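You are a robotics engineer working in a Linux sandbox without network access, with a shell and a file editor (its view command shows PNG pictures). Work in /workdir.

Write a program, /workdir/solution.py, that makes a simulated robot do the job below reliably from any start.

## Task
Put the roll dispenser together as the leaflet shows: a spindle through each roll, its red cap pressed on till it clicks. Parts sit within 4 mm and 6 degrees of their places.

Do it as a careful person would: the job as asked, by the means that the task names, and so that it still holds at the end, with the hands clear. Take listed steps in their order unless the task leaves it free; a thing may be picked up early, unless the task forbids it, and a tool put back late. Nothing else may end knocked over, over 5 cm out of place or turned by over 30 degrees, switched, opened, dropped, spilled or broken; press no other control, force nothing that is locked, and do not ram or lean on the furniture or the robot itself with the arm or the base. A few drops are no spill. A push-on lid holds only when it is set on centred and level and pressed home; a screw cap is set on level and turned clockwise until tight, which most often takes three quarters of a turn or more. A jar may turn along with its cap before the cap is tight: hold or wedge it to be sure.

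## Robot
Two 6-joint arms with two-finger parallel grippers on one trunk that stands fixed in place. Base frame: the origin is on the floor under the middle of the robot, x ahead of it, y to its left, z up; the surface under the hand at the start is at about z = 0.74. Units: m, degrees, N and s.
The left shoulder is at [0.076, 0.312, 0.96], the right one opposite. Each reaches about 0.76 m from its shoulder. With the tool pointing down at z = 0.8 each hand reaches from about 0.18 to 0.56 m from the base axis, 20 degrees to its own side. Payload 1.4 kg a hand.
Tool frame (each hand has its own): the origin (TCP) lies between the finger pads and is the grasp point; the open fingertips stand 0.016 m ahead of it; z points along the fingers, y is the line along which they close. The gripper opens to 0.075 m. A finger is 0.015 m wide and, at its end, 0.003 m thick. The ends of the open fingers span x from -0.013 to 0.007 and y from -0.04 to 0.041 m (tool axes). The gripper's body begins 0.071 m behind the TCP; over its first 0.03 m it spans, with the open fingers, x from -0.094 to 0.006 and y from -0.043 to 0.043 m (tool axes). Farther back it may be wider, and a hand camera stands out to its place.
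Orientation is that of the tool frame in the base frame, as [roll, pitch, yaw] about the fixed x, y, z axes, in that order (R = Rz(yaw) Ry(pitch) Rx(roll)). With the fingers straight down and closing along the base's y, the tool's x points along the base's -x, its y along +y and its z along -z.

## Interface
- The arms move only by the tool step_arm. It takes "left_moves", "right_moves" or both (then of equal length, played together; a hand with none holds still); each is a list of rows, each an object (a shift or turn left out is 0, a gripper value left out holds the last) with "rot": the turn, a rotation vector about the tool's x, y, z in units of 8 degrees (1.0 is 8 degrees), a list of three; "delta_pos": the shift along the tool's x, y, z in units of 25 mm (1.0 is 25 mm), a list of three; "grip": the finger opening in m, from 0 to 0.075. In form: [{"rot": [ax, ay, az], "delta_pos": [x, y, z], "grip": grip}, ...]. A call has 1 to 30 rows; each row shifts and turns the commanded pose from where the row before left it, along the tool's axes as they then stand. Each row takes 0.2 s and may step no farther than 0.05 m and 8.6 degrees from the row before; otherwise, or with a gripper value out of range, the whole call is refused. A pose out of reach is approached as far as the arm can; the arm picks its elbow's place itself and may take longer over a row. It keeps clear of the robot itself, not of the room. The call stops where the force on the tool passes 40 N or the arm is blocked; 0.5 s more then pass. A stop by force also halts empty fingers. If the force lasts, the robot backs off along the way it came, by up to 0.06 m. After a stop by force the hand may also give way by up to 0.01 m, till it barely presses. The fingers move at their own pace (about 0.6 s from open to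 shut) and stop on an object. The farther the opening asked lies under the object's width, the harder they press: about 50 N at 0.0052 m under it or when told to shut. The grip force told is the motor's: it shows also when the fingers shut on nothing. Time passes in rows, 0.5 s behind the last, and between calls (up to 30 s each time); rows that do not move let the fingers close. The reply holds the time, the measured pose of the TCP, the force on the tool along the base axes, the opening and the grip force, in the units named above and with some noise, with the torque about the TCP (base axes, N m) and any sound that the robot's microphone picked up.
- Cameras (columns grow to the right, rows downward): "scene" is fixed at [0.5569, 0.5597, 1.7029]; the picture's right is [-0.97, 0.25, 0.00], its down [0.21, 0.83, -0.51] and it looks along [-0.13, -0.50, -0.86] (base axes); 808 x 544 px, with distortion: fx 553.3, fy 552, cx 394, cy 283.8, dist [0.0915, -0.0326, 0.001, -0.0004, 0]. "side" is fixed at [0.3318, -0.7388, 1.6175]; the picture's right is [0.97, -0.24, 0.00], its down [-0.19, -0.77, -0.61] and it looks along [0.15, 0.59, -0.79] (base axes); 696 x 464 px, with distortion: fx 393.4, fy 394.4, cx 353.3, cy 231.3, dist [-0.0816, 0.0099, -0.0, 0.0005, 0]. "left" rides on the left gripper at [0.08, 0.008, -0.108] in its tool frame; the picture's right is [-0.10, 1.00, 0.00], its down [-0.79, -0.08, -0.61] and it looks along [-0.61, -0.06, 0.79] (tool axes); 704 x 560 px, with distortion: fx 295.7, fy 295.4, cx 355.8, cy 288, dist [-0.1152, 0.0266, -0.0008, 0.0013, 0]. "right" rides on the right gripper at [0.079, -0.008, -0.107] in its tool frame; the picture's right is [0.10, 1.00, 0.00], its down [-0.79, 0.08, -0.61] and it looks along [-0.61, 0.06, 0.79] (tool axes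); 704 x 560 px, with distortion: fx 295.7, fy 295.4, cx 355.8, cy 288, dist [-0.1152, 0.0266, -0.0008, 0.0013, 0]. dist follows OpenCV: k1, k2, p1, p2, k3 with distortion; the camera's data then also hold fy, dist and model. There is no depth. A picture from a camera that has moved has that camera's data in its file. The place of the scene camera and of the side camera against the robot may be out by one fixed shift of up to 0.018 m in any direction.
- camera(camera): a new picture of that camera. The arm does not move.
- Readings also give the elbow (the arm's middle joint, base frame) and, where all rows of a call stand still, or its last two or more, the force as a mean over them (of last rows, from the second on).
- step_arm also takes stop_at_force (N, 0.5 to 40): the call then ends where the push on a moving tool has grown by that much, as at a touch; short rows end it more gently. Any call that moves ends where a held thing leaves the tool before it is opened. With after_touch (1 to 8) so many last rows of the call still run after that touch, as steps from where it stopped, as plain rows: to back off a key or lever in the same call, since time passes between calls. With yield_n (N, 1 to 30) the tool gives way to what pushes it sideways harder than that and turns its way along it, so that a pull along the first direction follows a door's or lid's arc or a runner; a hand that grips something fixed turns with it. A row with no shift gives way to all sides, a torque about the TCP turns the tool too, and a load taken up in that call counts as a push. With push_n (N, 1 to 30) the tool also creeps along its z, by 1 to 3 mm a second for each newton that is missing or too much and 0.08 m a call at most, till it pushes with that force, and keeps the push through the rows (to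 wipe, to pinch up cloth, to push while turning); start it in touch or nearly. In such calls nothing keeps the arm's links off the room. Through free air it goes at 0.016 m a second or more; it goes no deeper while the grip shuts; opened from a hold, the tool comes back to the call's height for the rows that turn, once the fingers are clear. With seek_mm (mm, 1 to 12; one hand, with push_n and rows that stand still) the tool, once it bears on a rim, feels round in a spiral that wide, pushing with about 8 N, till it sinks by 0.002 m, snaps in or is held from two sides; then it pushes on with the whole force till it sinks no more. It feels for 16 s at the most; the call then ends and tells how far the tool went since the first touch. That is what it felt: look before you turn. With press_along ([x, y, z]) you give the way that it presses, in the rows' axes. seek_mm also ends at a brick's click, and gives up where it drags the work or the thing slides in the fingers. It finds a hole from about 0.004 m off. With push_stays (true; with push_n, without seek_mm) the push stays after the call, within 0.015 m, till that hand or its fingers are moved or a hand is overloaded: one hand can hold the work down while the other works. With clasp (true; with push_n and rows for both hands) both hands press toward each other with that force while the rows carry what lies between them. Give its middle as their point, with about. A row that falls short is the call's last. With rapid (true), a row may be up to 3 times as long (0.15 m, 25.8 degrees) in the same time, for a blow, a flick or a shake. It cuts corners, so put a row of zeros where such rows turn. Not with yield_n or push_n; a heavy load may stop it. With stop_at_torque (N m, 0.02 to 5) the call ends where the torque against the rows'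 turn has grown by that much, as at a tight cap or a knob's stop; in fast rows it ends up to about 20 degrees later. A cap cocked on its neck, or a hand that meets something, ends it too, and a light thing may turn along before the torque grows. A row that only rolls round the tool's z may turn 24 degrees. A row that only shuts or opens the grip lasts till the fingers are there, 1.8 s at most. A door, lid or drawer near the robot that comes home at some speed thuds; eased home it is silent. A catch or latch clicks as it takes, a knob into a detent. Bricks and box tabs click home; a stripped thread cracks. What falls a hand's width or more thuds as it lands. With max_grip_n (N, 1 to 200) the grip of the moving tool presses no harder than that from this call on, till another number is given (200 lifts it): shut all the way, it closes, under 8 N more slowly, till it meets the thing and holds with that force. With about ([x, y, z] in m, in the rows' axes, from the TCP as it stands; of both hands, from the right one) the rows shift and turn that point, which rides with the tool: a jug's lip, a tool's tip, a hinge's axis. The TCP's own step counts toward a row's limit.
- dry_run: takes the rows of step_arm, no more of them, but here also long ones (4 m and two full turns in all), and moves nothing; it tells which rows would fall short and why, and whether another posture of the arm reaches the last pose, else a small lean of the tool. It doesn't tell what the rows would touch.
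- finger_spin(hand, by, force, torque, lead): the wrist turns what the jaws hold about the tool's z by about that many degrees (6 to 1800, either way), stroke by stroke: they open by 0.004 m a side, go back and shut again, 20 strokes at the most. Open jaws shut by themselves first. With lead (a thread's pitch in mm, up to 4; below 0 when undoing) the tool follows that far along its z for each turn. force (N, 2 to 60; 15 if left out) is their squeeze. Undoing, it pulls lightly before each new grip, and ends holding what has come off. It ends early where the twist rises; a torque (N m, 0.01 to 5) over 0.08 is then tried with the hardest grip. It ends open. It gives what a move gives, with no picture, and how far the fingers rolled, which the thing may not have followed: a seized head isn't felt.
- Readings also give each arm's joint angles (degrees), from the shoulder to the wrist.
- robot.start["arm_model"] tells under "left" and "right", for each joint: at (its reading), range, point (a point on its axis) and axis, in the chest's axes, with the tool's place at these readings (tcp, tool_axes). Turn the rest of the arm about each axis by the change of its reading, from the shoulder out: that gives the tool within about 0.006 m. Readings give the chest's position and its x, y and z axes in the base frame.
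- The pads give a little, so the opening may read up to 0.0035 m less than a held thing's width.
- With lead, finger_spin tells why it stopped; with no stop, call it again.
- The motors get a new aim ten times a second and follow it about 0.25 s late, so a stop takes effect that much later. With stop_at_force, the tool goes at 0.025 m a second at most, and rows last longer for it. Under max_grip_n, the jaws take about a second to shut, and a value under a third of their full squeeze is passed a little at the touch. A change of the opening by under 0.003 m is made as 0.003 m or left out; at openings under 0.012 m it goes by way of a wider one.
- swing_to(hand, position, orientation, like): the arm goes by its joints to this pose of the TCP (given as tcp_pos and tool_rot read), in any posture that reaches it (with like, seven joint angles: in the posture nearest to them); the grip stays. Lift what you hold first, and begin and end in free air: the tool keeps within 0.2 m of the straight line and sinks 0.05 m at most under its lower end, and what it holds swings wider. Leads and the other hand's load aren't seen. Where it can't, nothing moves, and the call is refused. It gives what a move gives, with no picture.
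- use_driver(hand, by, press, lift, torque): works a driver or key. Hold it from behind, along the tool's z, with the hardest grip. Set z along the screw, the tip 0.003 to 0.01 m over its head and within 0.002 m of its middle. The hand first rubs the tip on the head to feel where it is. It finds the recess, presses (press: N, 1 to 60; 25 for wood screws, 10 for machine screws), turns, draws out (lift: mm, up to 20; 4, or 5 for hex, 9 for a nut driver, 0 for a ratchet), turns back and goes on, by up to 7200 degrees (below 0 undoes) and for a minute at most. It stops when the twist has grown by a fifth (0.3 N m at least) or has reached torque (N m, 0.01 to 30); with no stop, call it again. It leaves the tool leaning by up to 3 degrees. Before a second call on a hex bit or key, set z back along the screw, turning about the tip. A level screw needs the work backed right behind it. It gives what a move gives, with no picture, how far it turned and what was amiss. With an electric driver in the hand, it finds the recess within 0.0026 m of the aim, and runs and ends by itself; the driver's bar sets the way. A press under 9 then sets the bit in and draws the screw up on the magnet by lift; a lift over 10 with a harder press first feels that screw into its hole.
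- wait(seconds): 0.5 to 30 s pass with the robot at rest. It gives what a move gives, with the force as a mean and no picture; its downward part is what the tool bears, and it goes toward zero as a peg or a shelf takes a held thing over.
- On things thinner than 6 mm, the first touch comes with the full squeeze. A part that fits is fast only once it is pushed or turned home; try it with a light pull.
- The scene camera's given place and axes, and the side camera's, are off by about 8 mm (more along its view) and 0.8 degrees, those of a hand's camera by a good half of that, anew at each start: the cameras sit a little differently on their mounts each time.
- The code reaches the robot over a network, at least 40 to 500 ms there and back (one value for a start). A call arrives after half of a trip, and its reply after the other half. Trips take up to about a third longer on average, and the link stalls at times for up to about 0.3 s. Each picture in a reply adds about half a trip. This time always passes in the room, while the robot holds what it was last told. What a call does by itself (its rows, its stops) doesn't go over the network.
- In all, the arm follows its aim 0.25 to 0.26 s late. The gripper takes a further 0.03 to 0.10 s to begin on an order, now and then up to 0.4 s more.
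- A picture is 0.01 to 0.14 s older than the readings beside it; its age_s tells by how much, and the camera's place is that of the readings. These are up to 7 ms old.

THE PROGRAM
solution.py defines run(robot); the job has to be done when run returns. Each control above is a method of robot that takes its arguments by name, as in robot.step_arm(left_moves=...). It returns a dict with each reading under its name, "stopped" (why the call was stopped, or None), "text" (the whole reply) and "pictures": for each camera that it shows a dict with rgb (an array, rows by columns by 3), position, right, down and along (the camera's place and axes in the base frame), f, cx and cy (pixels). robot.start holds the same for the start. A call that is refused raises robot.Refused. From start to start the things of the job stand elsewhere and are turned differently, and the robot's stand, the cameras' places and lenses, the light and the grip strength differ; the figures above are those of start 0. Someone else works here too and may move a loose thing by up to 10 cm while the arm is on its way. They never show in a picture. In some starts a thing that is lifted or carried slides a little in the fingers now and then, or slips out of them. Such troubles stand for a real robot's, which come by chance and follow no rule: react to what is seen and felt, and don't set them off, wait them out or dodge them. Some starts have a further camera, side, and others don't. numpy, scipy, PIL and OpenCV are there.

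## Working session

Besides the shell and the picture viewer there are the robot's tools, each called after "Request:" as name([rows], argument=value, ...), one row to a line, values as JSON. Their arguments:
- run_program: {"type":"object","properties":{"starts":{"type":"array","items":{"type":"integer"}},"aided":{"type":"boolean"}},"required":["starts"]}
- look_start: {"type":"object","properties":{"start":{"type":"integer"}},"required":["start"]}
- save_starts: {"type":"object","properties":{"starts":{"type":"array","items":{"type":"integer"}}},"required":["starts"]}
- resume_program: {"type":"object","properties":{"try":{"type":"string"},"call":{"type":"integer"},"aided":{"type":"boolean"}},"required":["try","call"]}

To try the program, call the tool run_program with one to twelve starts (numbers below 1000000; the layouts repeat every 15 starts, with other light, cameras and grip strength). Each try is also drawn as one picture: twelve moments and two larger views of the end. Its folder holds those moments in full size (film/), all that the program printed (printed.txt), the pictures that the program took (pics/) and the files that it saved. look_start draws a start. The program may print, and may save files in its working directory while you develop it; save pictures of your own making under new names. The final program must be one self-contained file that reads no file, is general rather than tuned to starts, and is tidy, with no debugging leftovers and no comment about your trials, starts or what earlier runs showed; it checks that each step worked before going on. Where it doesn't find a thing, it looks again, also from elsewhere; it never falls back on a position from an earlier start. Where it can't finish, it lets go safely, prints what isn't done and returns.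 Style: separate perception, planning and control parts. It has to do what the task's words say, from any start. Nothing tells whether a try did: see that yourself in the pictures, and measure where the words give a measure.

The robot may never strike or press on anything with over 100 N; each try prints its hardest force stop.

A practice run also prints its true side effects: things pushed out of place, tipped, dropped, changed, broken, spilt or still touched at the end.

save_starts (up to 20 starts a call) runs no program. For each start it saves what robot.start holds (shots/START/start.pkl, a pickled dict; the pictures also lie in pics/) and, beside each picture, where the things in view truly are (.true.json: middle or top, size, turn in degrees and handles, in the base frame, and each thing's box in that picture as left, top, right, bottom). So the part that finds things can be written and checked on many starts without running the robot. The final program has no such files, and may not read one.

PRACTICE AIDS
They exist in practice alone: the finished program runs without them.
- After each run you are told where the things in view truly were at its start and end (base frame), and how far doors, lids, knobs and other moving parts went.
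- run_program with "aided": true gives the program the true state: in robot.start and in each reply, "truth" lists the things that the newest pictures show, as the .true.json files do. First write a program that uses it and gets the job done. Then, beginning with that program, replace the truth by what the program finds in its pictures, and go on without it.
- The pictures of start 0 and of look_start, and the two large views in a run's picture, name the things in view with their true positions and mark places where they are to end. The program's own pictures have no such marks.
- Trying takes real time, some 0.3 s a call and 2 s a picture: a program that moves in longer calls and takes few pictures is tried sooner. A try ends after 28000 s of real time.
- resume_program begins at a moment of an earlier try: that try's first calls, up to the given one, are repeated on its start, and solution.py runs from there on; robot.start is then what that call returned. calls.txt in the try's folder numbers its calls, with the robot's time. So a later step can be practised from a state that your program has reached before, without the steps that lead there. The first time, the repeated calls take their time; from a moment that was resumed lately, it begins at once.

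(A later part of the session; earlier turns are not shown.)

View /workdir/v/a.png

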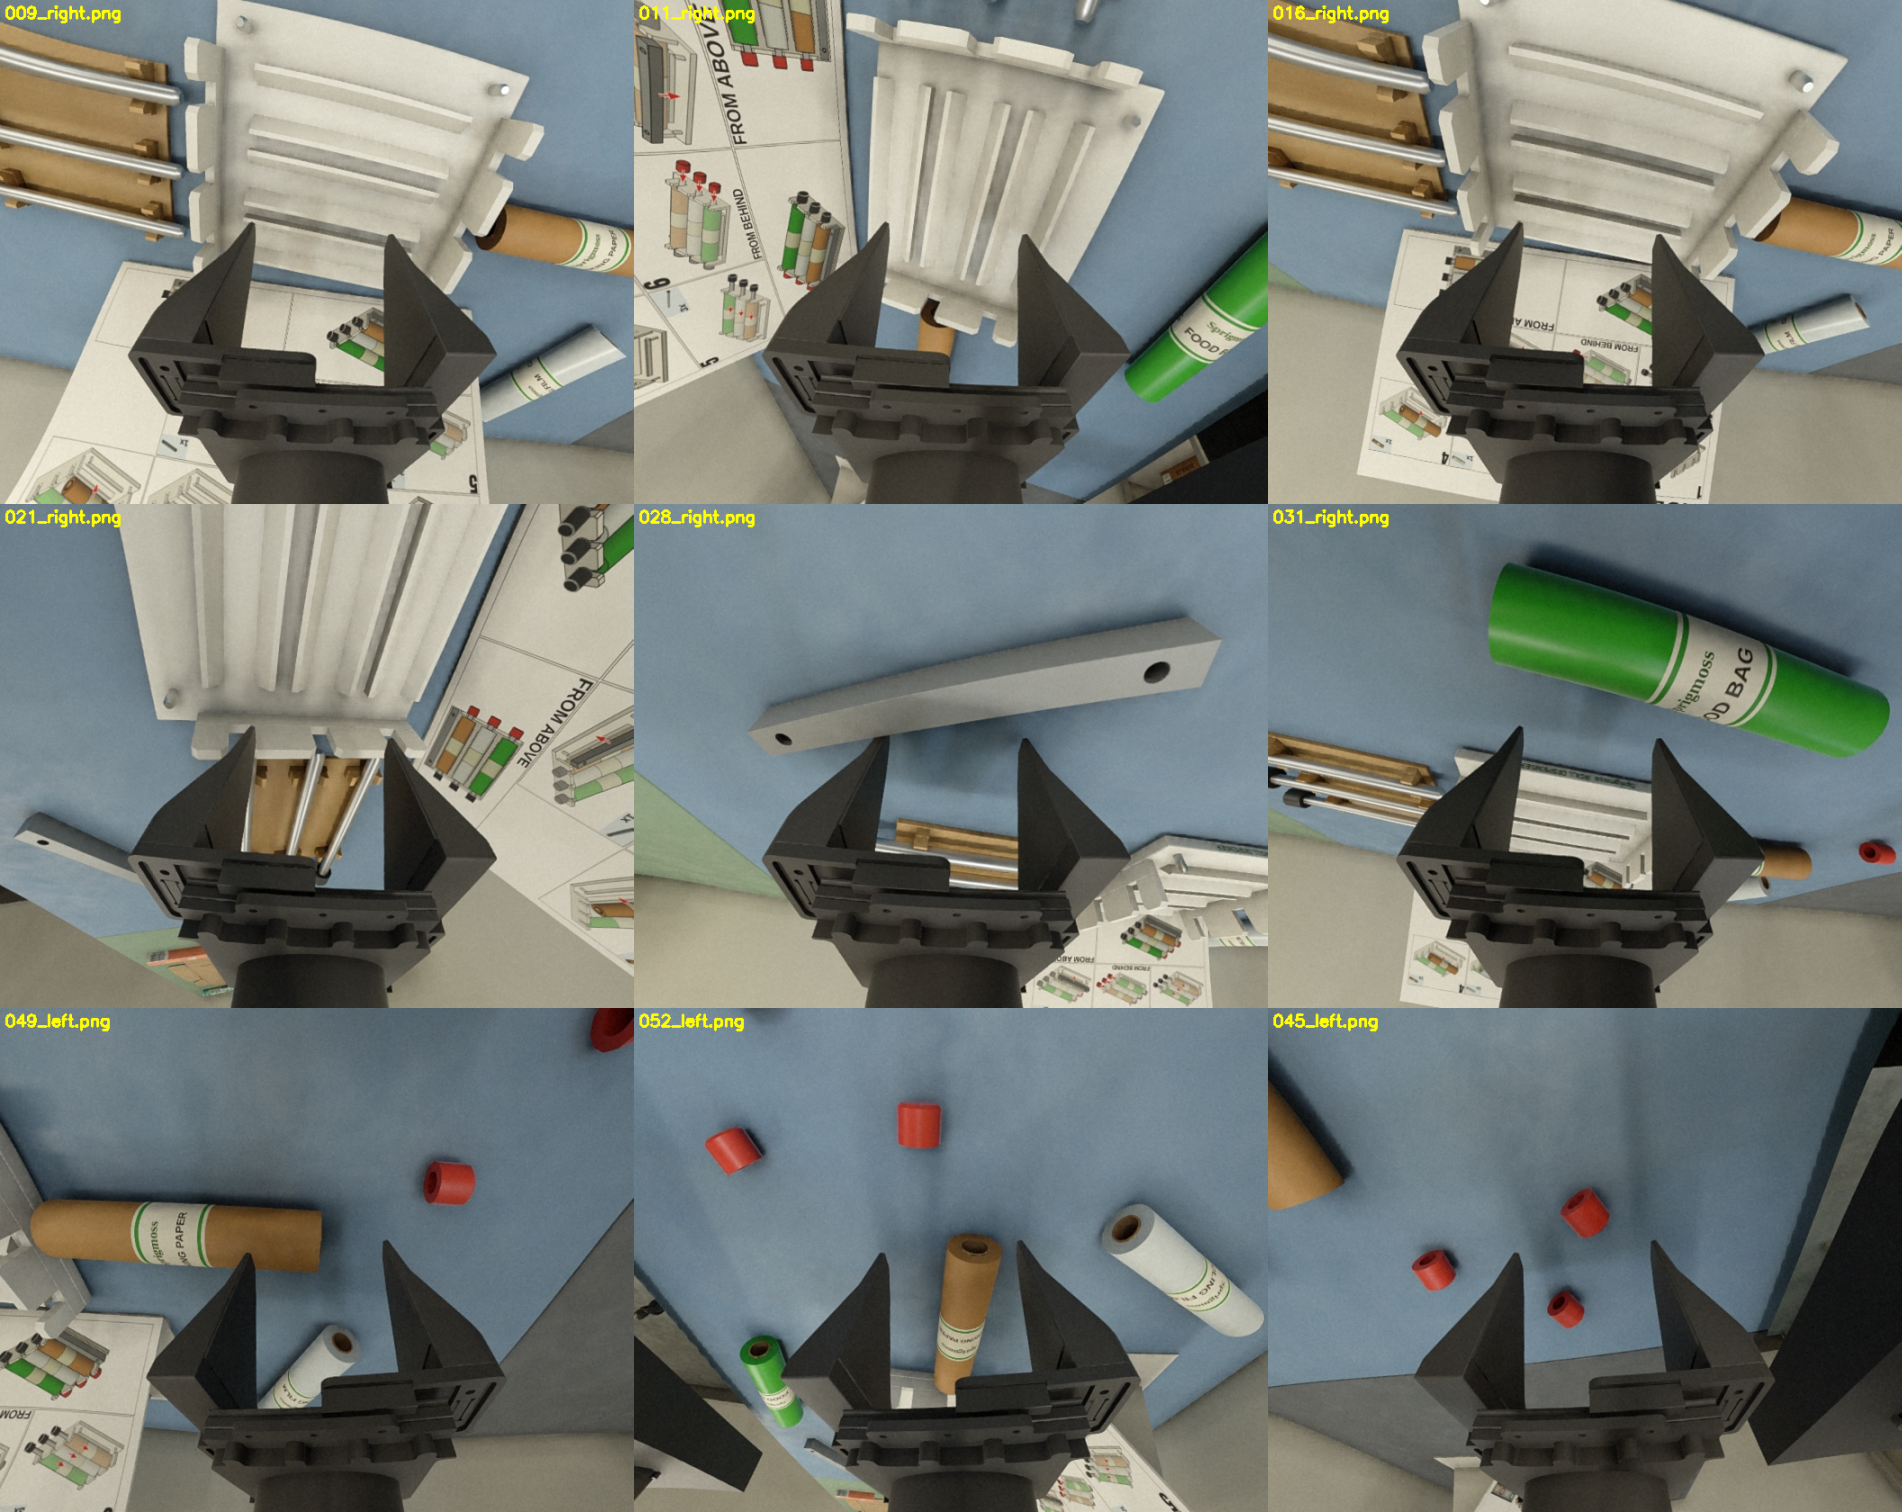

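```bash
cd /workdir; cat > t1.py <<'EOF'
import pickle,numpy as np
from scipy.spatial.transform import Rotation as Rot
np.set_printoptions(precision=4,suppress=True,linewidth=160)
s=pickle.load(open('shots/4/start.pkl','rb'))
log=pickle.load(open('runs/003_start4/log.pkl','rb'))
def fk(m,q):
    T=np.eye(4)
    for a,p,d in zip(m['axis'],m['point'],np.array(q)-m['at']):
        a=np.array(a); 
        if np.linalg.norm(a)<.5: continue
        R=Rot.from_rotvec(a/np.linalg.norm(a)*np.radians(d)).as_matrix(); A=np.eye(4); A[:3,:3]=R; A[:3,3]=p-R@p
        T=T@A
    E=np.eye(4); E[:3,:3]=np.array(m['tool_axes']).T; E[:3,3]=m['tcp']
    T=T@E; T[2,3]+=0.96
    return T
for r in log:
    if 'time' not in r: continue
    for h in ['left','right']:
        T=fk(s['arm_model'][h],r[h+'_joint angles'])
        R=Rot.from_euler('xyz',r[h+'_tool_rot'],degrees=True).as_matrix()
        print(h,r[h+'_joint angles'],((T[:3,3]-r[h+'_tcp_pos'])*1000).round(1),Rot.from_matrix(T[:3,:3]@R.T).as_rotvec(degrees=True).round(2), r[h+'_wrist_force'],end=' | ')
    print()
for i in (0,4,7):
  s=pickle.load(open(f'shots/{i}/start.pkl','rb'))
  for h in ['left','right']:
    m=s['arm_model'][h]
    # zero configuration
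    q0=np.array([0,0,0,90,90,90,0.])
    T=np.eye(4)
    print(i,h)
    for a,p,d in zip(m['axis'],m['point'],q0-m['at']):
        a=np.array(a); 
        if np.linalg.norm(a)<.5: continue
        print('  ',T[:3,:3]@a,T[:3,:3]@p+T[:3,3])
        R=Rot.from_rotvec(a/np.linalg.norm(a)*np.radians(d)).as_matrix(); A=np.eye(4); A[:3,:3]=R; A[:3,3]=p-R@p
        T=T@A
    print(fk(m,q0)[:3].round(4).tolist())
    p=s['pictures'][h]; R=Rot.from_euler('xyz',s[h+'_tool_rot'],degrees=True).as_matrix()
    print('cam',R.T@(p['position']-s[h+'_tcp_pos']),R.T@p['right'],R.T@p['along'],p['f'],p['fy'],p['cx'],p['cy'],p['dist'],p['rgb'].shape)
print([r for r in log if 'taken' in r][0]['taken'])
print([r['text'] for r in log if 'time' in r][3])
EOF
python3 t1.py
```

```text
left [9.9, 4.0, 0.0, 100.7, 75.0, 90.4, 10.0] [-0.2 -0.2 -0.1] [ 0.04  0.04 -0.  ] [2.1, -1.1, 0.0] | right [6.6, 0.9, 0.0, 107.5, 71.4, 89.8, 6.4] [0.2 0.  0.2] [-0.08 -0.08  0.1 ] [-1.1, -0.7, 0.6] | 
left [9.9, 4.0, 0.0, 100.7, 75.0, 90.4, 10.0] [-0.1 -0.2 -0.1] [ 0.04  0.04 -0.1 ] [1.1, -0.7, -0.3] | right [3.9, 37.8, 0.0, 65.3, 76.4, 89.8, 4.0] [ 0.3 -0.1 -0. ] [ 0.04 -0.09 -0.  ] [-3.8, -0.4, -0.6] | 
left [9.9, 4.0, 0.0, 100.7, 75.0, 90.4, 10.0] [-0.  -0.2 -0.1] [ 0.04 -0.06 -0.1 ] [1.7, -0.6, 0.9] | right [3.4, 53.4, 0.0, 53.9, 72.7, 89.8, 3.5] [-0.1  0.3  0.3] [ 0.    0.01 -0.  ] [-4.9, -1.0, -0.8] | 
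left [9.9, 4.0, 0.0, 100.7, 75.0, 90.4, 10.0] [-0.  -0.2 -0.1] [ 0.04 -0.06 -0.1 ] [1.4, -0.1, -0.2] | right [3.3, 64.8, 0.0, 33.8, 86.7, 89.8, 3.5] [-0.4  0.1 -0.3] [-0.02  0.1   0.08] [1.5, -1.1, 0.1] | 
left [9.8, 3.9, 0.0, 100.7, 75.2, 90.4, 9.9] [-0.2 -0.2  0. ] [ 0.06  0.04 -0.1 ] [0.7, 0.1, 0.1] | right [11.0, 27.9, 0.0, 101.0, 37.2, 92.9, -79.1] [ 0.  -0.2 -0. ] [ 0.04  0.01 -0.08] [3.4, -0.1, -0.6] | 
left [9.8, 3.9, 0.0, 100.7, 75.2, 90.3, 9.9] [-0.2 -0.5 -0.1] [-0.04  0.05 -0.1 ] [0.4, 0.1, -0.3] | right [20.5, 34.2, 0.0, 95.3, 36.6, 94.7, -70.4] [ 0.1  0.2 -0.2] [0.03 0.04 0.07] [-3.4, -0.9, 0.1] | 
left [9.8, 3.9, 0.0, 100.7, 75.2, 90.3, 9.9] [-0.3 -0.5 -0.1] [-0.04  0.05 -0.1 ] [0.6, -0.7, 0.4] | right [4.0, 34.5, 0.0, 88.0, 43.2, 91.0, 3.5] [ 0.1 -0.1  0.1] [-0.   -0.04  0.08] [-0.4, -0.7, -0.8] | 
left [9.8, 3.9, 0.0, 100.7, 75.2, 90.3, 9.9] [-0.3 -0.5 -0.2] [-0.04  0.05 -0.1 ] [0.7, -0.1, 0.2] | right [-2.0, 26.7, 0.0, 102.9, 36.4, 89.5, 87.7] [-0.3  0.  -0.3] [ 0.03 -0.01  0.05] [0.7, 0.3, -0.2] | 
left [9.8, 3.9, 0.0, 100.7, 75.2, 90.3, 9.9] [-0.3 -0.4 -0.2] [-0.04  0.05 -0.  ] [0.2, 0.0, -0.1] | right [-12.1, 31.0, 0.0, 100.3, 34.9, 87.3, 78.5] [ 0.  -0.2  0.1] [ 0.05 -0.06  0.01] [-2.9, 0.9, 0.0] | 
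left [9.8, 3.9, 0.0, 100.7, 75.2, 90.3, 9.9] [-0.3 -0.4 -0.3] [-0.04  0.05 -0.  ] [0.5, 0.7, -0.1] | right [-32.4, 43.0, 0.0, 77.8, 46.7, 82.7, 58.6] [-0.1 -0.2  0.2] [ 0.01 -0.04 -0.05] [-2.7, 1.7, 0.7] | 
left [9.8, 3.9, 0.0, 100.7, 75.2, 90.3, 9.9] [-0.3 -0.4 -0.3] [-0.04  0.05 -0.  ] [0.4, -0.1, -0.6] | right [-28.2, 50.7, 0.0, 64.5, 52.2, 83.0, -27.3] [ 0.3  0.1 -0.4] [0.03 0.02 0.04] [3.6, -2.0, 0.3] | 
left [9.8, 3.9, 0.0, 100.7, 75.2, 90.3, 9.9] [-0.3 -0.4 -0.3] [-0.04  0.05 -0.  ] [0.5, 0.7, -0.3] | right [-48.6, 33.8, 0.0, 112.1, 24.5, 79.2, -47.6] [0.  0.3 0. ] [ 0.08 -0.01  0.02] [1.0, -1.7, -1.7] | 
left [9.8, 3.9, 0.0, 100.7, 75.2, 90.3, 9.9] [-0.2 -0.4 -0.4] [-0.04  0.05 -0.  ] [0.4, -0.8, -0.3] | right [12.1, 5.9, 0.0, 144.8, 14.7, 92.6, 11.3] [ 0.   0.3 -0.1] [-0.02 -0.02  0.11] [-1.3, -1.2, 0.9] | 
left [9.8, 3.9, 0.0, 100.7, 75.2, 90.3, 9.9] [-0.2 -0.4 -0.4] [-0.04  0.05 -0.  ] [0.1, 0.2, 0.2] | right [3.3, 13.9, 0.0, 97.7, 53.6, 91.0, 3.3] [ 0.1  0.4 -0.3] [ 0.07 -0.03  0.  ] [-2.4, 0.2, -1.1] | 
left [9.8, 3.9, 0.0, 100.7, 75.2, 90.3, 9.9] [-0.2 -0.4 -0.4] [-0.04  0.05 -0.  ] [-0.2, -0.4, -0.6] | right [2.7, 23.3, 0.0, 82.3, 40.4, 91.1, 2.3] [-0.1  0.5  0.2] [ 0.05 -0.01  0.05] [-3.7, -0.6, -1.5] | 
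left [9.8, 3.9, 0.0, 100.7, 75.2, 90.3, 9.9] [-0.2 -0.4 -0.4] [ 0.06  0.05 -0.  ] [0.8, -0.9, 0.6] | right [-9.9, 41.4, 0.0, 60.2, 63.7, 87.5, -9.3] [ 0.2 -0.3  0.3] [ 0.04 -0.11 -0.07] [-4.8, -0.1, -1.4] | 
left [9.8, 3.9, 0.0, 100.7, 75.2, 90.3, 9.9] [-0.2 -0.4 -0.5] [ 0.06  0.05 -0.  ] [-0.3, 0.6, -0.1] | right [14.5, 43.4, 0.0, 56.8, 65.2, 93.0, 13.7] [ 0.2 -0.2 -0.1] [0.03 0.01 0.04] [-4.6, -2.3, -1.0] | 
left [28.7, 27.3, 0.0, 108.5, 44.2, 89.9, 28.4] [ 0.  -0.2  0.5] [-0.09 -0.05 -0.  ] [-2.0, 1.1, 0.6] | right [14.6, 43.4, 0.0, 56.8, 65.2, 93.0, 13.7] [-0.1  0.4 -0.2] [0.03 0.01 0.04] [-3.9, -1.4, -1.7] | 
left [24.9, 17.4, 0.0, 123.6, 39.5, 90.0, 114.7] [-0.   0.3 -0.2] [ 0.11  0.06 -0.  ] [1.3, -1.2, -1.2] | right [14.6, 43.4, 0.0, 56.8, 65.2, 93.0, 13.7] [-0.1  0.4 -0.1] [0.03 0.01 0.04] [-3.1, -1.4, -0.6] | 
left [13.6, 40.1, 0.0, 92.0, 47.7, 90.2, 103.7] [0.2 0.2 0.1] [ 0.05 -0.04 -0.  ] [-3.1, -0.2, 0.9] | right [14.6, 43.4, 0.0, 56.8, 65.2, 93.0, 13.7] [-0.2  0.4 -0.1] [0.03 0.01 0.04] [-2.3, -0.7, 0.3] | 
left [25.1, 74.6, 0.0, 18.5, 81.9, 89.9, 39.0] [-0.4 -0.4 -0.4] [-0.05  0.07 -0.  ] [-1.8, 1.5, 0.2] | right [14.6, 43.4, 0.0, 56.8, 65.2, 93.0, 13.7] [-0.2  0.4 -0.1] [0.03 0.01 0.04] [-1.5, -1.1, 0.4] | 
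left [29.5, 59.2, 0.0, 49.9, 70.7, 90.0, -45.1] [-0.6  0.1 -0.1] [ 0.04  0.07 -0.  ] [0.3, 0.0, -0.7] | right [14.6, 43.4, 0.0, 56.7, 65.2, 93.0, 13.7] [0.2 0.5 0.4] [ 0.05 -0.08  0.04] [-2.0, -0.2, 0.6] | 
0 left
   [ 0.  0. -1.] [ 0.06    0.3    -0.0409]
   [0. 1. 0.] [0.08 0.3  0.  ]
   [0. 1. 0.] [0.08  0.3   0.264]
   [ 0.  1. -0.] [0.325  0.2999 0.324 ]
   [ 1.     -0.     -0.0001] [0.3645 0.3    0.25  ]
   [0. 0. 1.] [0.325  0.3    0.2147]
[[-1.0, -0.0001, -0.0, 0.281], [-0.0001, 1.0, -0.0, 0.2999], [0.0001, -0.0, -1.0, 1.0437]]
cam [ 0.0802  0.008  -0.1084] [-0.0966  0.9954 -0.0011] [-0.6093 -0.0583  0.7907] 295.7 295.4 355.8 288.0 [-0.1152  0.0266 -0.0008  0.0013  0.    ] (560, 704, 3)
0 right
   [0. 0. 1.] [ 0.06   -0.3    -0.0409]
   [-0.0001  1.      0.    ] [ 0.08 -0.3   0.  ]
   [-0.0001  1.     -0.    ] [ 0.08  -0.3    0.264]
   [-0.0001  1.     -0.    ] [ 0.325 -0.3    0.324]
   [-1.     -0.0001 -0.    ] [ 0.3645 -0.3     0.25  ]
   [ 0.     -0.0001 -1.    ] [ 0.325  -0.3     0.2147]
[[-1.0, -0.0001, 0.0, 0.281], [-0.0001, 1.0, -0.0001, -0.3], [0.0, -0.0001, -1.0, 1.0437]]
cam [ 0.079  -0.0073 -0.1077] [0.0981 0.9952 0.0008] [-0.6107  0.0596  0.7895] 295.7 295.4 355.8 288.0 [-0.1152  0.0266 -0.0008  0.0013  0.    ] (560, 704, 3)
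4 left
   [ 0.  0. -1.] [ 0.06    0.3    -0.0409]
   [-0.  1.  0.] [ 0.08  0.3  -0.  ]
   [-0.  1. -0.] [0.08  0.3   0.264]
   [-0.  1. -0.] [0.3249 0.2999 0.324 ]
   [ 1.     -0.0001 -0.0001] [0.3645 0.3    0.25  ]
   [0.0001 0.     1.    ] [0.325  0.3    0.2147]
[[-1.0, 0.0, -0.0001, 0.281], [0.0001, 1.0, -0.0, 0.2999], [0.0001, 0.0, -1.0, 1.0437]]
cam [ 0.0792  0.0079 -0.1083] [-0.0991  0.9951  0.0013] [-0.6097 -0.0618  0.7903] 295.7 295.4 355.8 288.0 [-0.1152  0.0266 -0.0008  0.0013  0.    ] (560, 704, 3)
4 right
   [0. 0. 1.] [ 0.06   -0.3    -0.0409]
   [-0.0001  1.      0.    ] [ 0.08 -0.3   0.  ]
   [-0.0001  1.      0.    ] [ 0.08  -0.3    0.264]
   [-0.0001  1.      0.    ] [ 0.3251 -0.2999  0.324 ]
   [-1.     -0.0001 -0.0001] [ 0.3645 -0.3     0.25  ]
   [ 0.  0. -1.] [ 0.325  -0.3     0.2147]
[[-1.0, 0.0001, 0.0, 0.281], [0.0, 1.0, 0.0, -0.3], [-0.0, 0.0, -1.0, 1.0437]]
cam [ 0.0794 -0.0086 -0.1084] [0.0966 0.9954 0.0009] [-0.6098  0.0585  0.7905] 295.7 295.4 355.8 288.0 [-0.1152  0.0266 -0.0008  0.0013  0.    ] (560, 704, 3)
7 left
   [ 0.  0. -1.] [ 0.06    0.3    -0.0409]
   [0.0001 1.     0.    ] [0.08 0.3  0.  ]
   [0.0001 1.     0.    ] [0.08  0.3   0.264]
   [0.0001 1.     0.    ] [0.325 0.3   0.324]
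   [ 1.0001 -0.0001  0.    ] [0.3644 0.3    0.25  ]
   [ 0.     -0.0001  1.    ] [0.325  0.3    0.2147]
[[-1.0, 0.0001, -0.0, 0.281], [0.0001, 1.0, 0.0001, 0.3], [-0.0, 0.0001, -1.0, 1.0437]]
cam [ 0.0804  0.007  -0.1084] [-0.0978  0.9952  0.0003] [-0.6099 -0.0601  0.7902] 295.7 295.4 355.8 288.0 [-0.1152  0.0266 -0.0008  0.0013  0.    ] (560, 704, 3)
7 right
   [0. 0. 1.] [ 0.06   -0.3    -0.0409]
   [-0.0001  1.      0.    ] [ 0.0801 -0.3     0.    ]
   [-0.0001  1.      0.    ] [ 0.08   -0.2999  0.264 ]
   [-0.0001  1.      0.    ] [ 0.325  -0.2999  0.324 ]
   [-1.     -0.0001  0.    ] [ 0.3645 -0.3     0.25  ]
   [-0.     -0.0001 -1.    ] [ 0.325  -0.3     0.2147]
[[-1.0, -0.0002, -0.0, 0.2811], [-0.0001, 1.0, -0.0001, -0.3], [0.0, -0.0001, -1.0, 1.0437]]
cam [ 0.0805 -0.0071 -0.1086] [0.097  0.9953 0.0002] [-0.6088  0.0592  0.7911] 295.7 295.4 355.8 288.0 [-0.1152  0.0266 -0.0008  0.0013  0.    ] (560, 704, 3)

time: 6.8
left_tcp_pos: [0.3037, 0.251, 0.9788]
left_tool_rot: [179.7, 0.3, -179.8]
left_wrist_force: [1.4, -0.1, -0.2]
left_ft_torque: [0.05, -0.01, 0.0]
left_width: 0.0751
left_finger_force: 0.2
left_joint angles: [9.9, 4.0, 0.0, 100.7, 75.0, 90.4, 10.0]
left_elbow: [0.098, 0.2929, 1.2228]
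right_tcp_pos: [0.5037, -0.2712, 0.8602]
right_tool_rot: [-179.9, -5.2, 179.7]
right_wrist_force: [1.5, -1.1, 0.1]
right_ft_torque: [0.0, 0.01, -0.04]
right_width: 0.0751
right_finger_force: 0.0
right_joint angles: [3.3, 64.8, 0.0, 33.8, 86.7, 89.8, 3.5]
right_elbow: [0.3182, -0.285, 1.0729]
right hand out of reach, approached as far as the arm can: row 2 (row 2: joint 4 at its end (1 is at the shoulder); short by 0.008 m and 6.0 degrees)
right joints allow a turn about the tool's z of: [110.0, -120.0]
chest position: [-0.0, -0.0002, 0.9601]
chest axes: [[1.0, 0.0, 0.0], [0.0, 1.0, 0.0], [0.0, 0.0, 1.0]]
```

```bash
cd /workdir; cat > crop.py <<'EOF'
import sys,cv2,numpy as np
def crop(f,x0,y0,x1,y1,s,gain=True,grid=20):
    im=cv2.imread(f) if isinstance(f,str) else f
    c=im[y0:y1,x0:x1].astype(np.float32)
    if gain:
        lo,hi=np.percentile(c,[3,99.8]); c=np.clip((c-lo)/(hi-lo),0,1)**gain*255
    c=cv2.resize(c,None,fx=s,fy=s,interpolation=cv2.INTER_CUBIC).clip(0,255).astype(np.uint8)
    for x in range((x0//grid+1)*grid,x1,grid):
        X=int((x-x0+.5)*s); cv2.line(c,(X,0),(X,8),(0,0,255),1); cv2.putText(c,str(x),(X-12,20),0,0.4,(0,0,255),1)
        for y in range((y0//grid+1)*grid,y1,grid):
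            cv2.circle(c,(X,int((y-y0+.5)*s)),1,(0,0,255),-1)
    for y in range((y0//grid+1)*grid,y1,grid):
        Y=int((y-y0+.5)*s); cv2.putText(c,str(y),(0,Y+4),0,0.4,(0,0,255),1)
    return c
if __name__=='__main__':
    a=sys.argv
    cv2.imwrite(a[2],crop(a[1],*map(int,a[3:7]),float(a[7]),float(a[8]) if len(a)>8 else 1))
EOF
P=runs/003_start4/pics; python3 crop.py $P/011_right.png v/a.png 220 0 600 400 3.5 2.5;  python3 crop.py $P/028_right.png v/b.png 490 350 704 500 6 1.5
```

```text
(no output)
```

View /workdir/v/a.png

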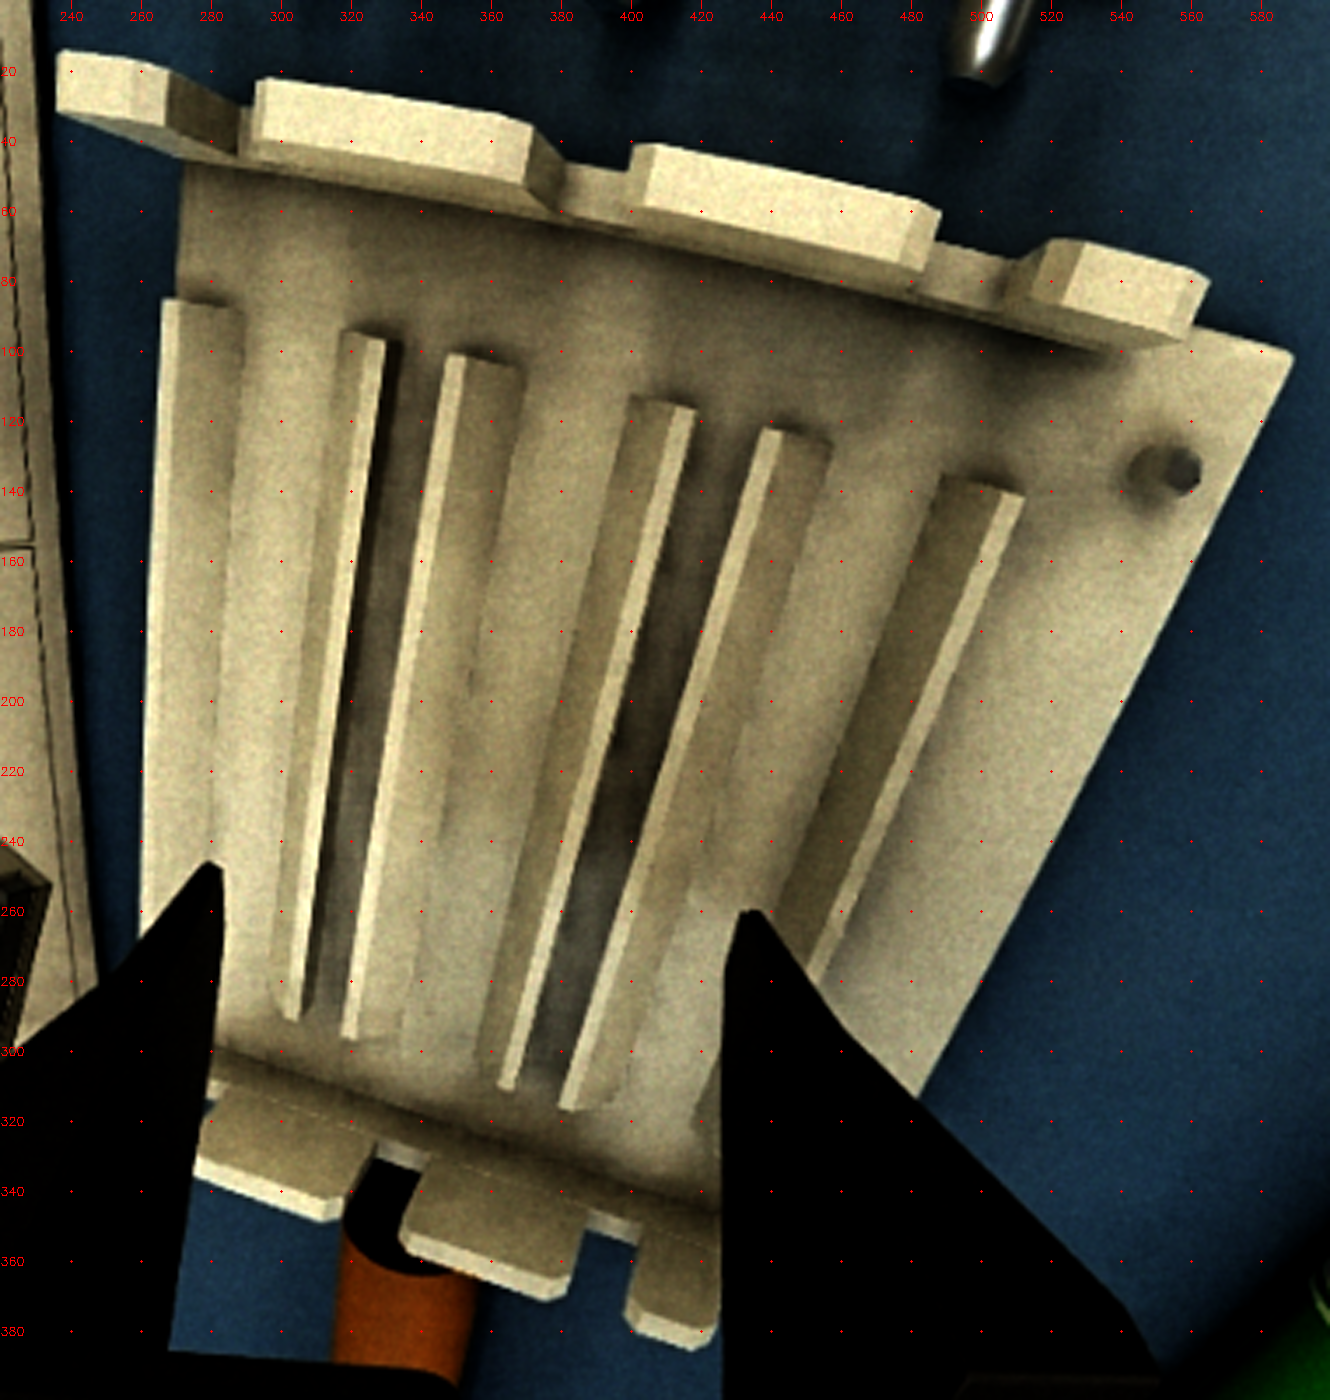

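View /workdir/v/b.png

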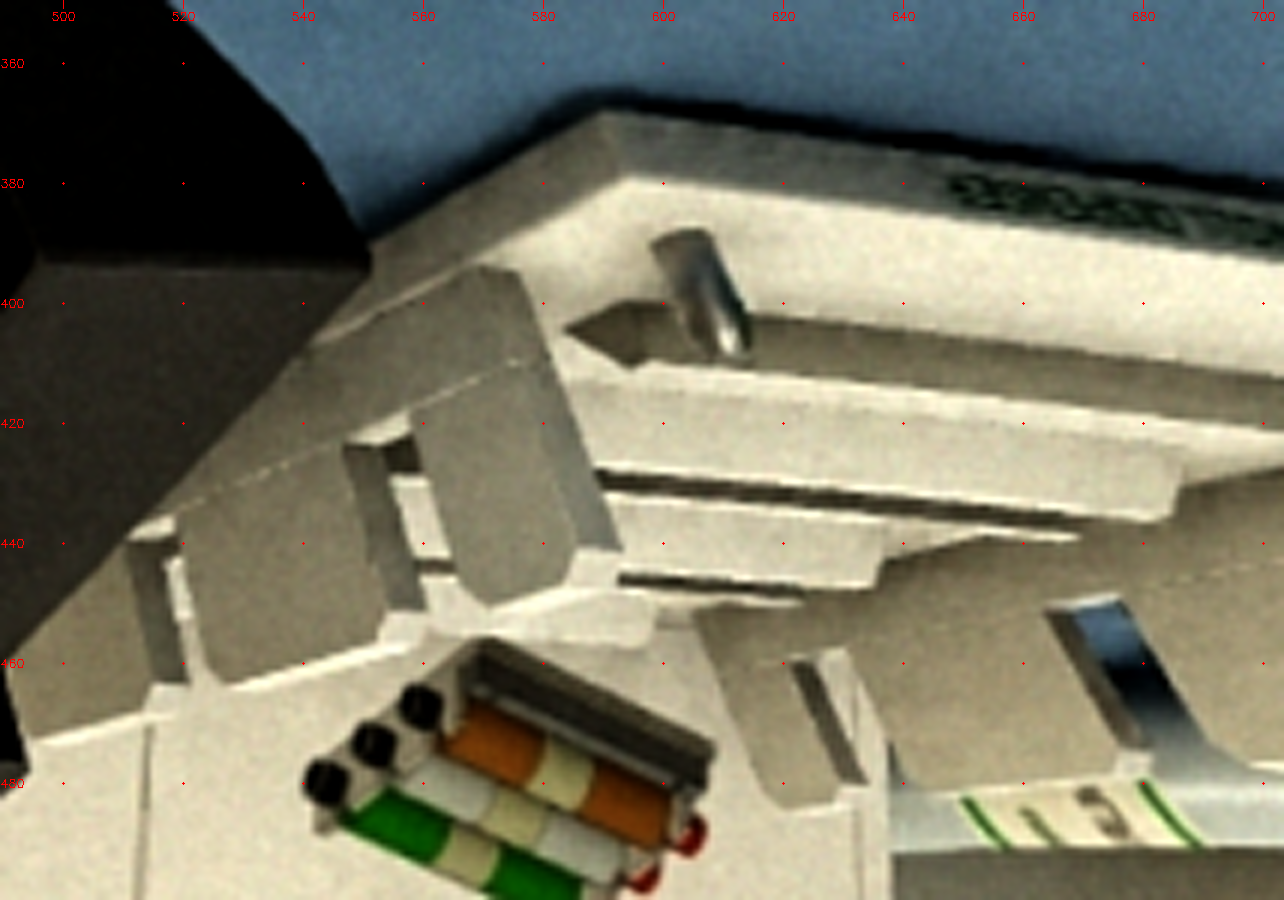

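```bash
cd /workdir; P=runs/003_start4/pics; python3 crop.py $P/007_right.png v/a.png 180 0 620 330 3.5 2.5; python3 crop.py $P/021_right.png v/b.png 150 130 500 300 5 2.5
```

```text
(no output)
```

View /workdir/v/a.png

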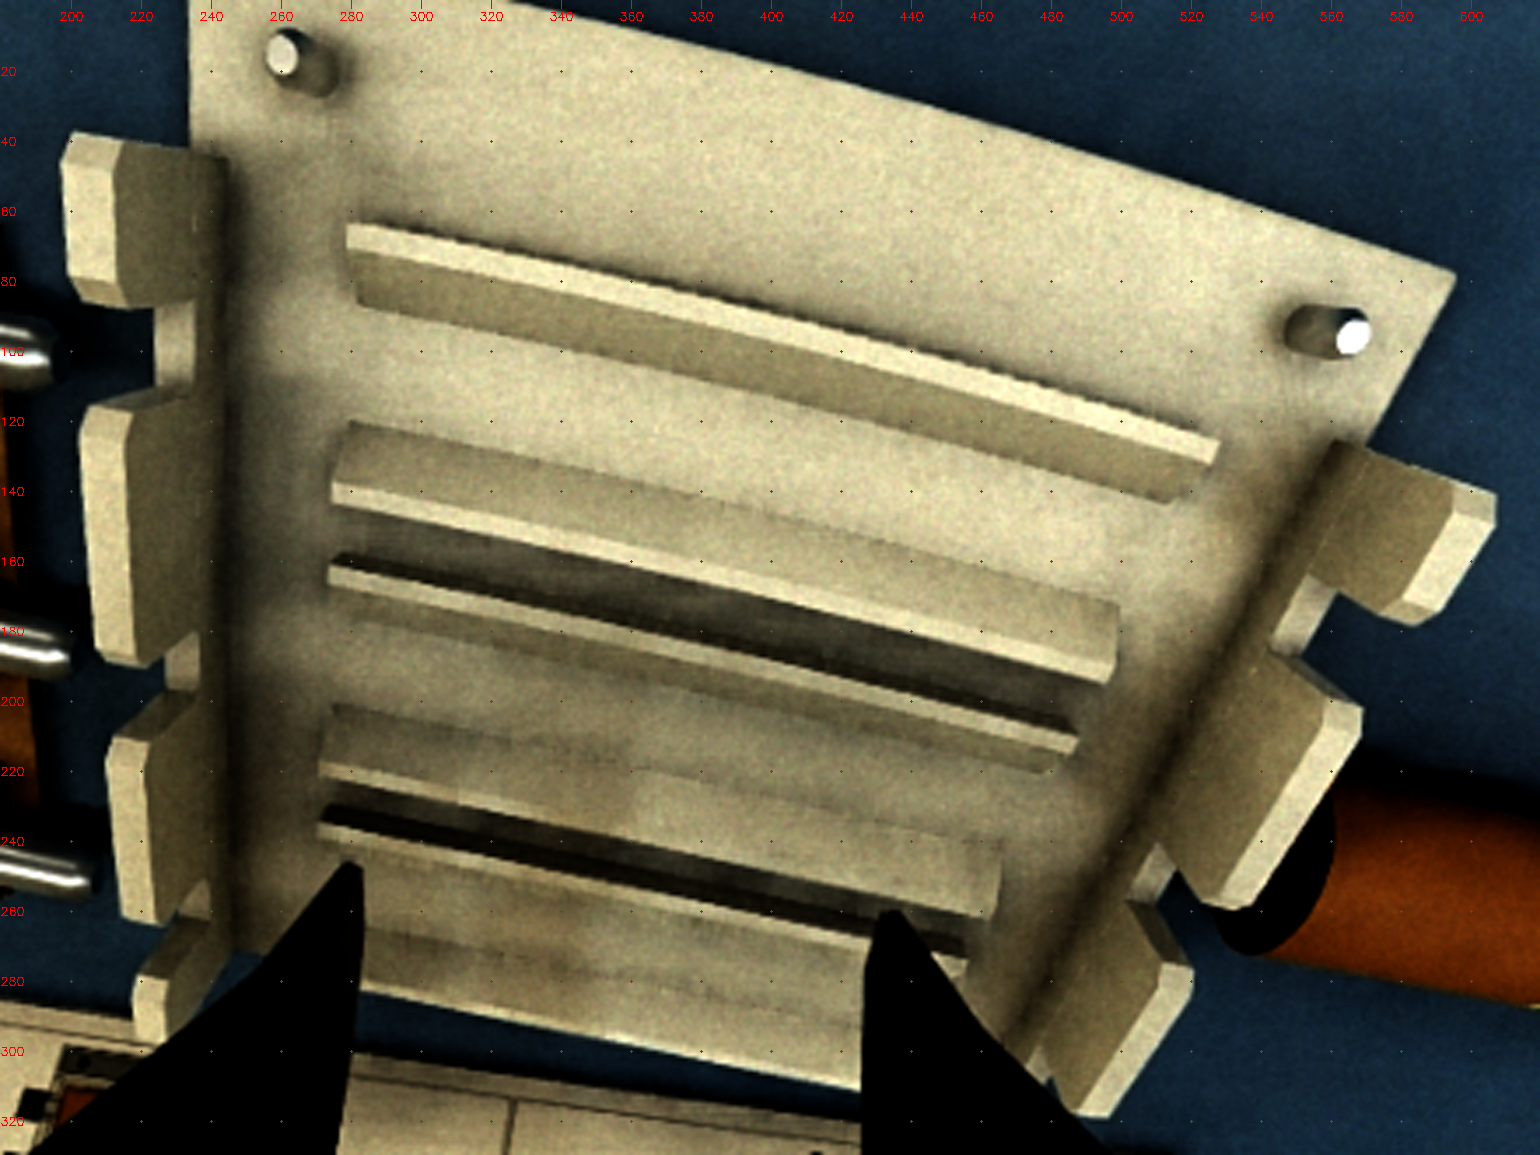

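View /workdir/v/b.png

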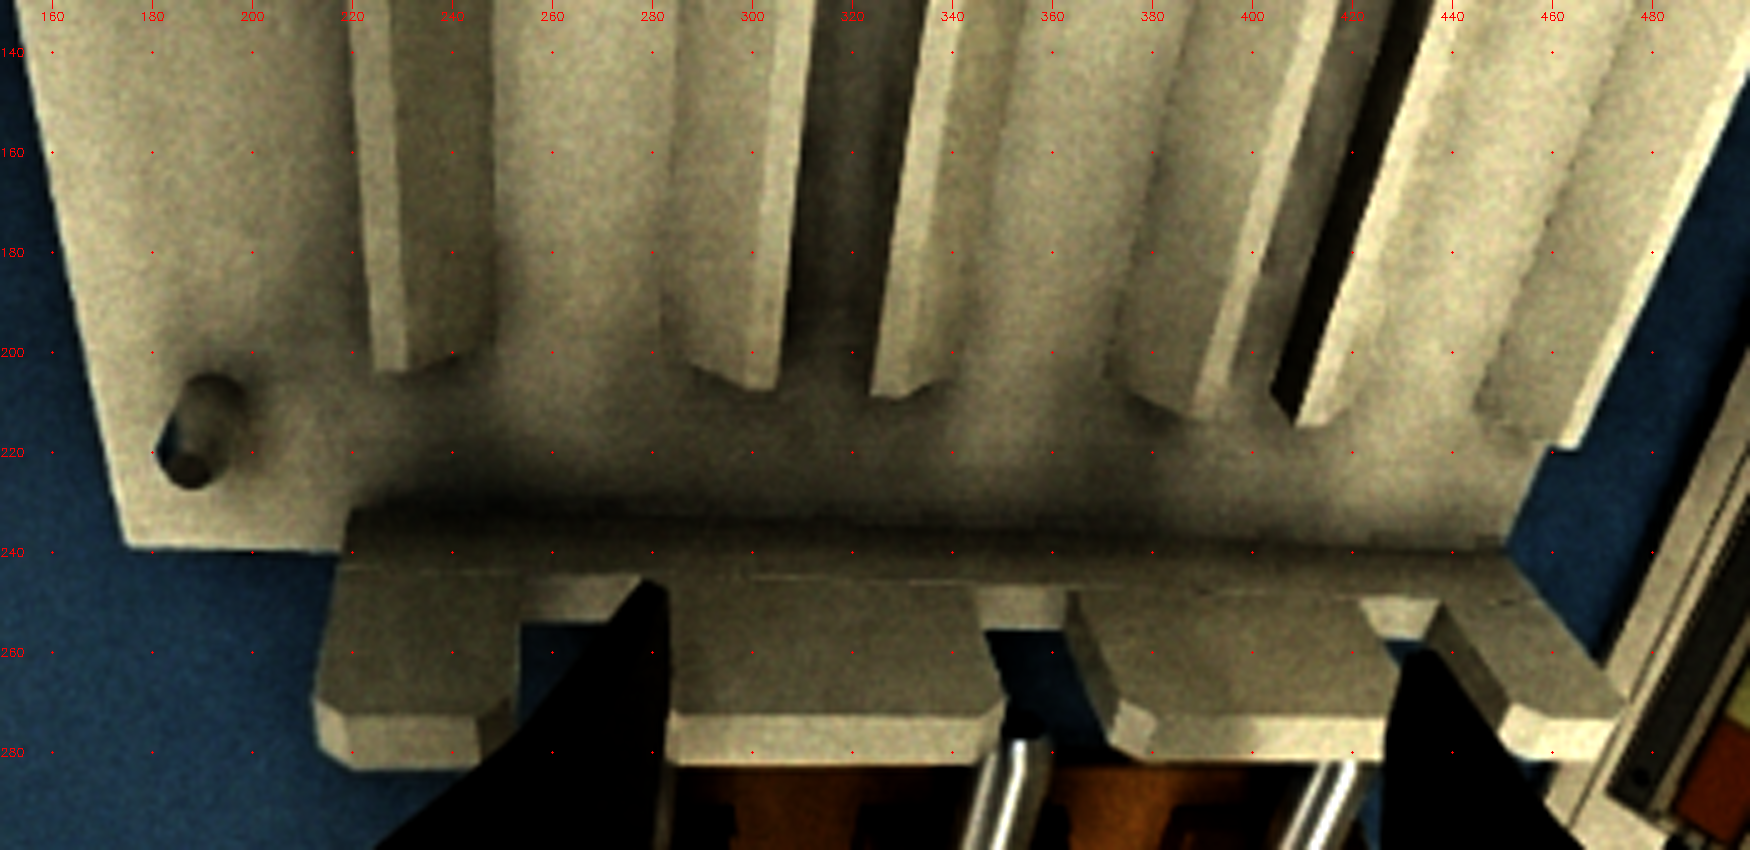

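```bash
cd /workdir; cat > t2.py <<'EOF'
import json,numpy as np,cv2
from scipy.optimize import least_squares
from scipy.spatial.transform import Rotation as Rot
np.set_printoptions(precision=2,suppress=True,linewidth=160)
P0=dict(tb=10,xi=105,yw=-65,c0=-35,pitch=56,hs=8,zs=27,ch=4,px=95,py=-88,pz=28,L=80,a=20,za=22,b=23,zb=19,f=10)
obs={'021':((150,130,5),'''113,-104,tb:127,546; px,py,pz:190,472; xi,yw,tb:353,510; xi,104,tb:1503,548; xi,c0-hs,zs:522,574;113,c0-hs,zs:521,622;
xi,c1-hs,zs:972,584;xi,c1+hs,zs:1068,589;113,c1-hs,zs:985,629;113,c1+hs,zs:1063,629;xi,c2-hs,zs:1358,596;xi,c2+hs,zs:1442,600;113,c2-hs,zs:1384,637;
xi,yw+ch,58:345,714;113,yw+ch,58:350,768;xi,c0-hs-ch,58:478,714;113,c0-hs-ch,58:482,768;xi,yw,58-ch:314,694;
L,c0-b,zb:372,370;L,c0-a,za:408,372;L,c0+a,za:750,388;L,c0+b,zb:778,388;L,c1-b,zb:871,394;L,c1-a,za:899,398;L,c2-b,zb:1295,425;L,c2+b,zb:1580,447'''),
'007':((180,0,3.5),'''-113,-104,tb:1457,273;px,py,pz:283,52;-px,py,pz:1353,336;113,yw+ch,58:62,153;xi,yw+ch,58:113,160;113,c0-hs-ch,58:67,272;xi,c0-hs-ch,58:116,276;xi,yw,tb:229,158;
xi,c0-hs,zs:195,302;113,c0+hs,zs:155,388;xi,c0+hs,zs:193,388;-xi,yw,tb:1335,440;-xi,yw+ch,58:1456,510;-113,yw+ch,58:1496,523;-xi,c0-hs-ch,58:1403,598;-113,c0-hs-ch,58:1440,610;
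-xi,c0-hs,zs:1308,577;-113,c0-hs,zs:1337,592;-xi,c0+hs,zs:1270,650;L,c0-b,zb:346,222;L,c0-a,za:347,248;L,c0-f,tb:357,302;-L,c0-b,zb:1220,440;-L,c0-a,za:1214,466;-L,c0-f,tb:1170,503;
L,c0+f,tb:350,422;L,c0+a,za:333,482;L,c0+b,zb:331,502;-L,c0+f,tb:1118,603;-L,c0+a,za:1116,660;-L,c0+b,zb:1108,684;L,c1-b,zb:328,563;L,c1-a,za:329,582;-L,c1-b,zb:1078,736;-L,c1-a,za:1071,755;-L,c1+b,zb:990,917'''),
'011':((220,0,3.5),'''113,-104,tb:1294,356;px,py,pz:1184,472;113,c0+hs+ch,58:925,200;xi,c0+hs+ch,58:903,270;113,c1-hs-ch,58:657,144;xi,c1-hs-ch,58:645,212;113,c1+hs+ch,58:508,114;xi,c1+hs+ch,58:503,180;113,c2-hs-ch,58:268,79;
L,c0-b,zb:1024,497;L,c0-a,za:998,488;L,c0-f,tb:945,474;L,c0+f,tb:832,445;L,c0+a,za:785,430;L,c0+b,zb:763,428;L,c1-b,zb:697,410;L,c1-a,za:675,404;L,c1-f,tb:630,395;L,c1+f,tb:525,366;L,c1+a,za:466,355;L,c1+b,zb:446,354;L,c2-b,zb:386,341;L,c2-a,za:367,336;L,c2+b,zb:163,299;
-L,c1-b,zb:513,1090;-L,c0+b,zb:559,1108;-L,c1+b,zb:341,1037;-xi,c1+hs,zs:377,1142;-xi,c1-hs,zs:428,1155;-xi,c0+hs,zs:590,1209;-xi,c0-hs,zs:638,1222'''),
'028':((490,350,6),'''113,-104,0:603,113;113,-104,tb:627,176;113,yw,tb:480,267;113,c0-hs,zs:412,410;113,c0+hs,zs:343,443;113,c1-hs,zs:175,517;113,yw,58-ch:578,550;xi,yw,58-ch:621,550;113,c0-hs-ch,58:490,605;px,py,pz:733,353;px,py,tb:680,240''')}
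Rf=Rot.from_euler('z',-93,degrees=True).as_matrix(); pf=np.array([493,-258,740.])
cams={k:json.load(open(f'runs/003_start4/pics/{k}_right.json')) for k in obs}
def res(x,show=False):
    P=dict(zip(P0,x)); P['c1']=P['c0']+P['pitch'];P['c2']=P['c1']+P['pitch']
    out=[]
    for i,(k,((x0,y0,s),t)) in enumerate(obs.items()):
        c=cams[k]; d=x[len(P0)+6*i:][:6]
        R=Rot.from_rotvec(d[:3],degrees=True).as_matrix()@np.array([c['right'],c['down'],c['along']]).T; p=np.array(c['position'])*1000+d[3:]
        it=[a.strip().split(':') for a in t.split(';')]
        X=np.array([eval(a,P) for a,b in it],float)@Rf.T+pf; u=np.array([eval(b) for a,b in it])/s+[x0-.5,y0-.5]
        uv=cv2.projectPoints((X-p)@R,np.zeros(3),np.zeros(3),np.array([[c['f'],0,c['cx']],[0,c['fy'],c['cy']],[0,0,1]]),np.array(c['dist']))[0][:,0]
        out.append((uv-u).ravel()); out.append(d/[10,10,10,100,100,100])
        if show: print(k,d,np.std(uv-u),[(a,(e).round(1)) for (a,b),e in zip(it,uv-u) if abs(e).max()>1])
    return np.concatenate(out)
r=least_squares(res,np.r_[list(P0.values()),np.zeros(6*len(obs))],loss='soft_l1',f_scale=.5)
print({k:round(float(v),1) for k,v in zip(P0,r.x)}); res(r.x,True)
EOF
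python3 t2.py
```

```text
{'tb': 13.0, 'xi': 105.4, 'yw': -73.6, 'c0': -43.7, 'pitch': 60.2, 'hs': 7.3, 'zs': 28.9, 'ch': 3.9, 'px': 90.7, 'py': -89.1, 'pz': 30.2, 'L': 80.2, 'a': 20.0, 'za': 23.3, 'b': 24.0, 'zb': 23.0, 'f': 10.7}
021 [-4.    0.8   1.46 -4.81 11.81 -3.46] 1.3108169288558236 [('xi,yw,tb', array([ 0.2, -1.1])), ('113,c1-hs,zs', array([-4.1,  0. ])), ('113,c2-hs,zs', array([-8.2,  0.1])), ('L,c0+a,za', array([-1.4, -0.1]))]
007 [-3.85 -0.03  3.19  0.45  5.59  4.07] 0.6662364826597768 [('xi,yw+ch,58', array([-0. ,  1.4])), ('xi,c0-hs-ch,58', array([0.2, 1.2])), ('113,c0+hs,zs', array([-0.3, -1.8])), ('-xi,yw,tb', array([-1.5, -0.3])), ('-113,c0-hs,zs', array([ 1.3, -1.7])), ('-L,c0+f,tb', array([0.4, 1.3])), ('-L,c0+a,za', array([-0.1,  1.7])), ('-L,c1+b,zb', array([0.2, 1.5]))]
011 [-4.69 -0.8   1.69  3.66 10.58 17.14] 0.6504615430682468 [('px,py,pz', array([-1. ,  0.1])), ('113,c0+hs+ch,58', array([-0.4,  1.4])), ('xi,c0+hs+ch,58', array([ 0.2, -1.2])), ('xi,c1-hs-ch,58', array([-0.2, -1.7])), ('xi,c1+hs+ch,58', array([-1.9, -1. ])), ('L,c0-a,za', array([1. , 0.8])), ('-xi,c0-hs,zs', array([1.6, 1. ]))]
028 [-4.14  2.91  2.55 -5.87 -1.21 12.38] 0.8225880549291015 [('113,-104,0', array([-0.4, -2.9])), ('113,-104,tb', array([1.6, 0.7]))]
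```

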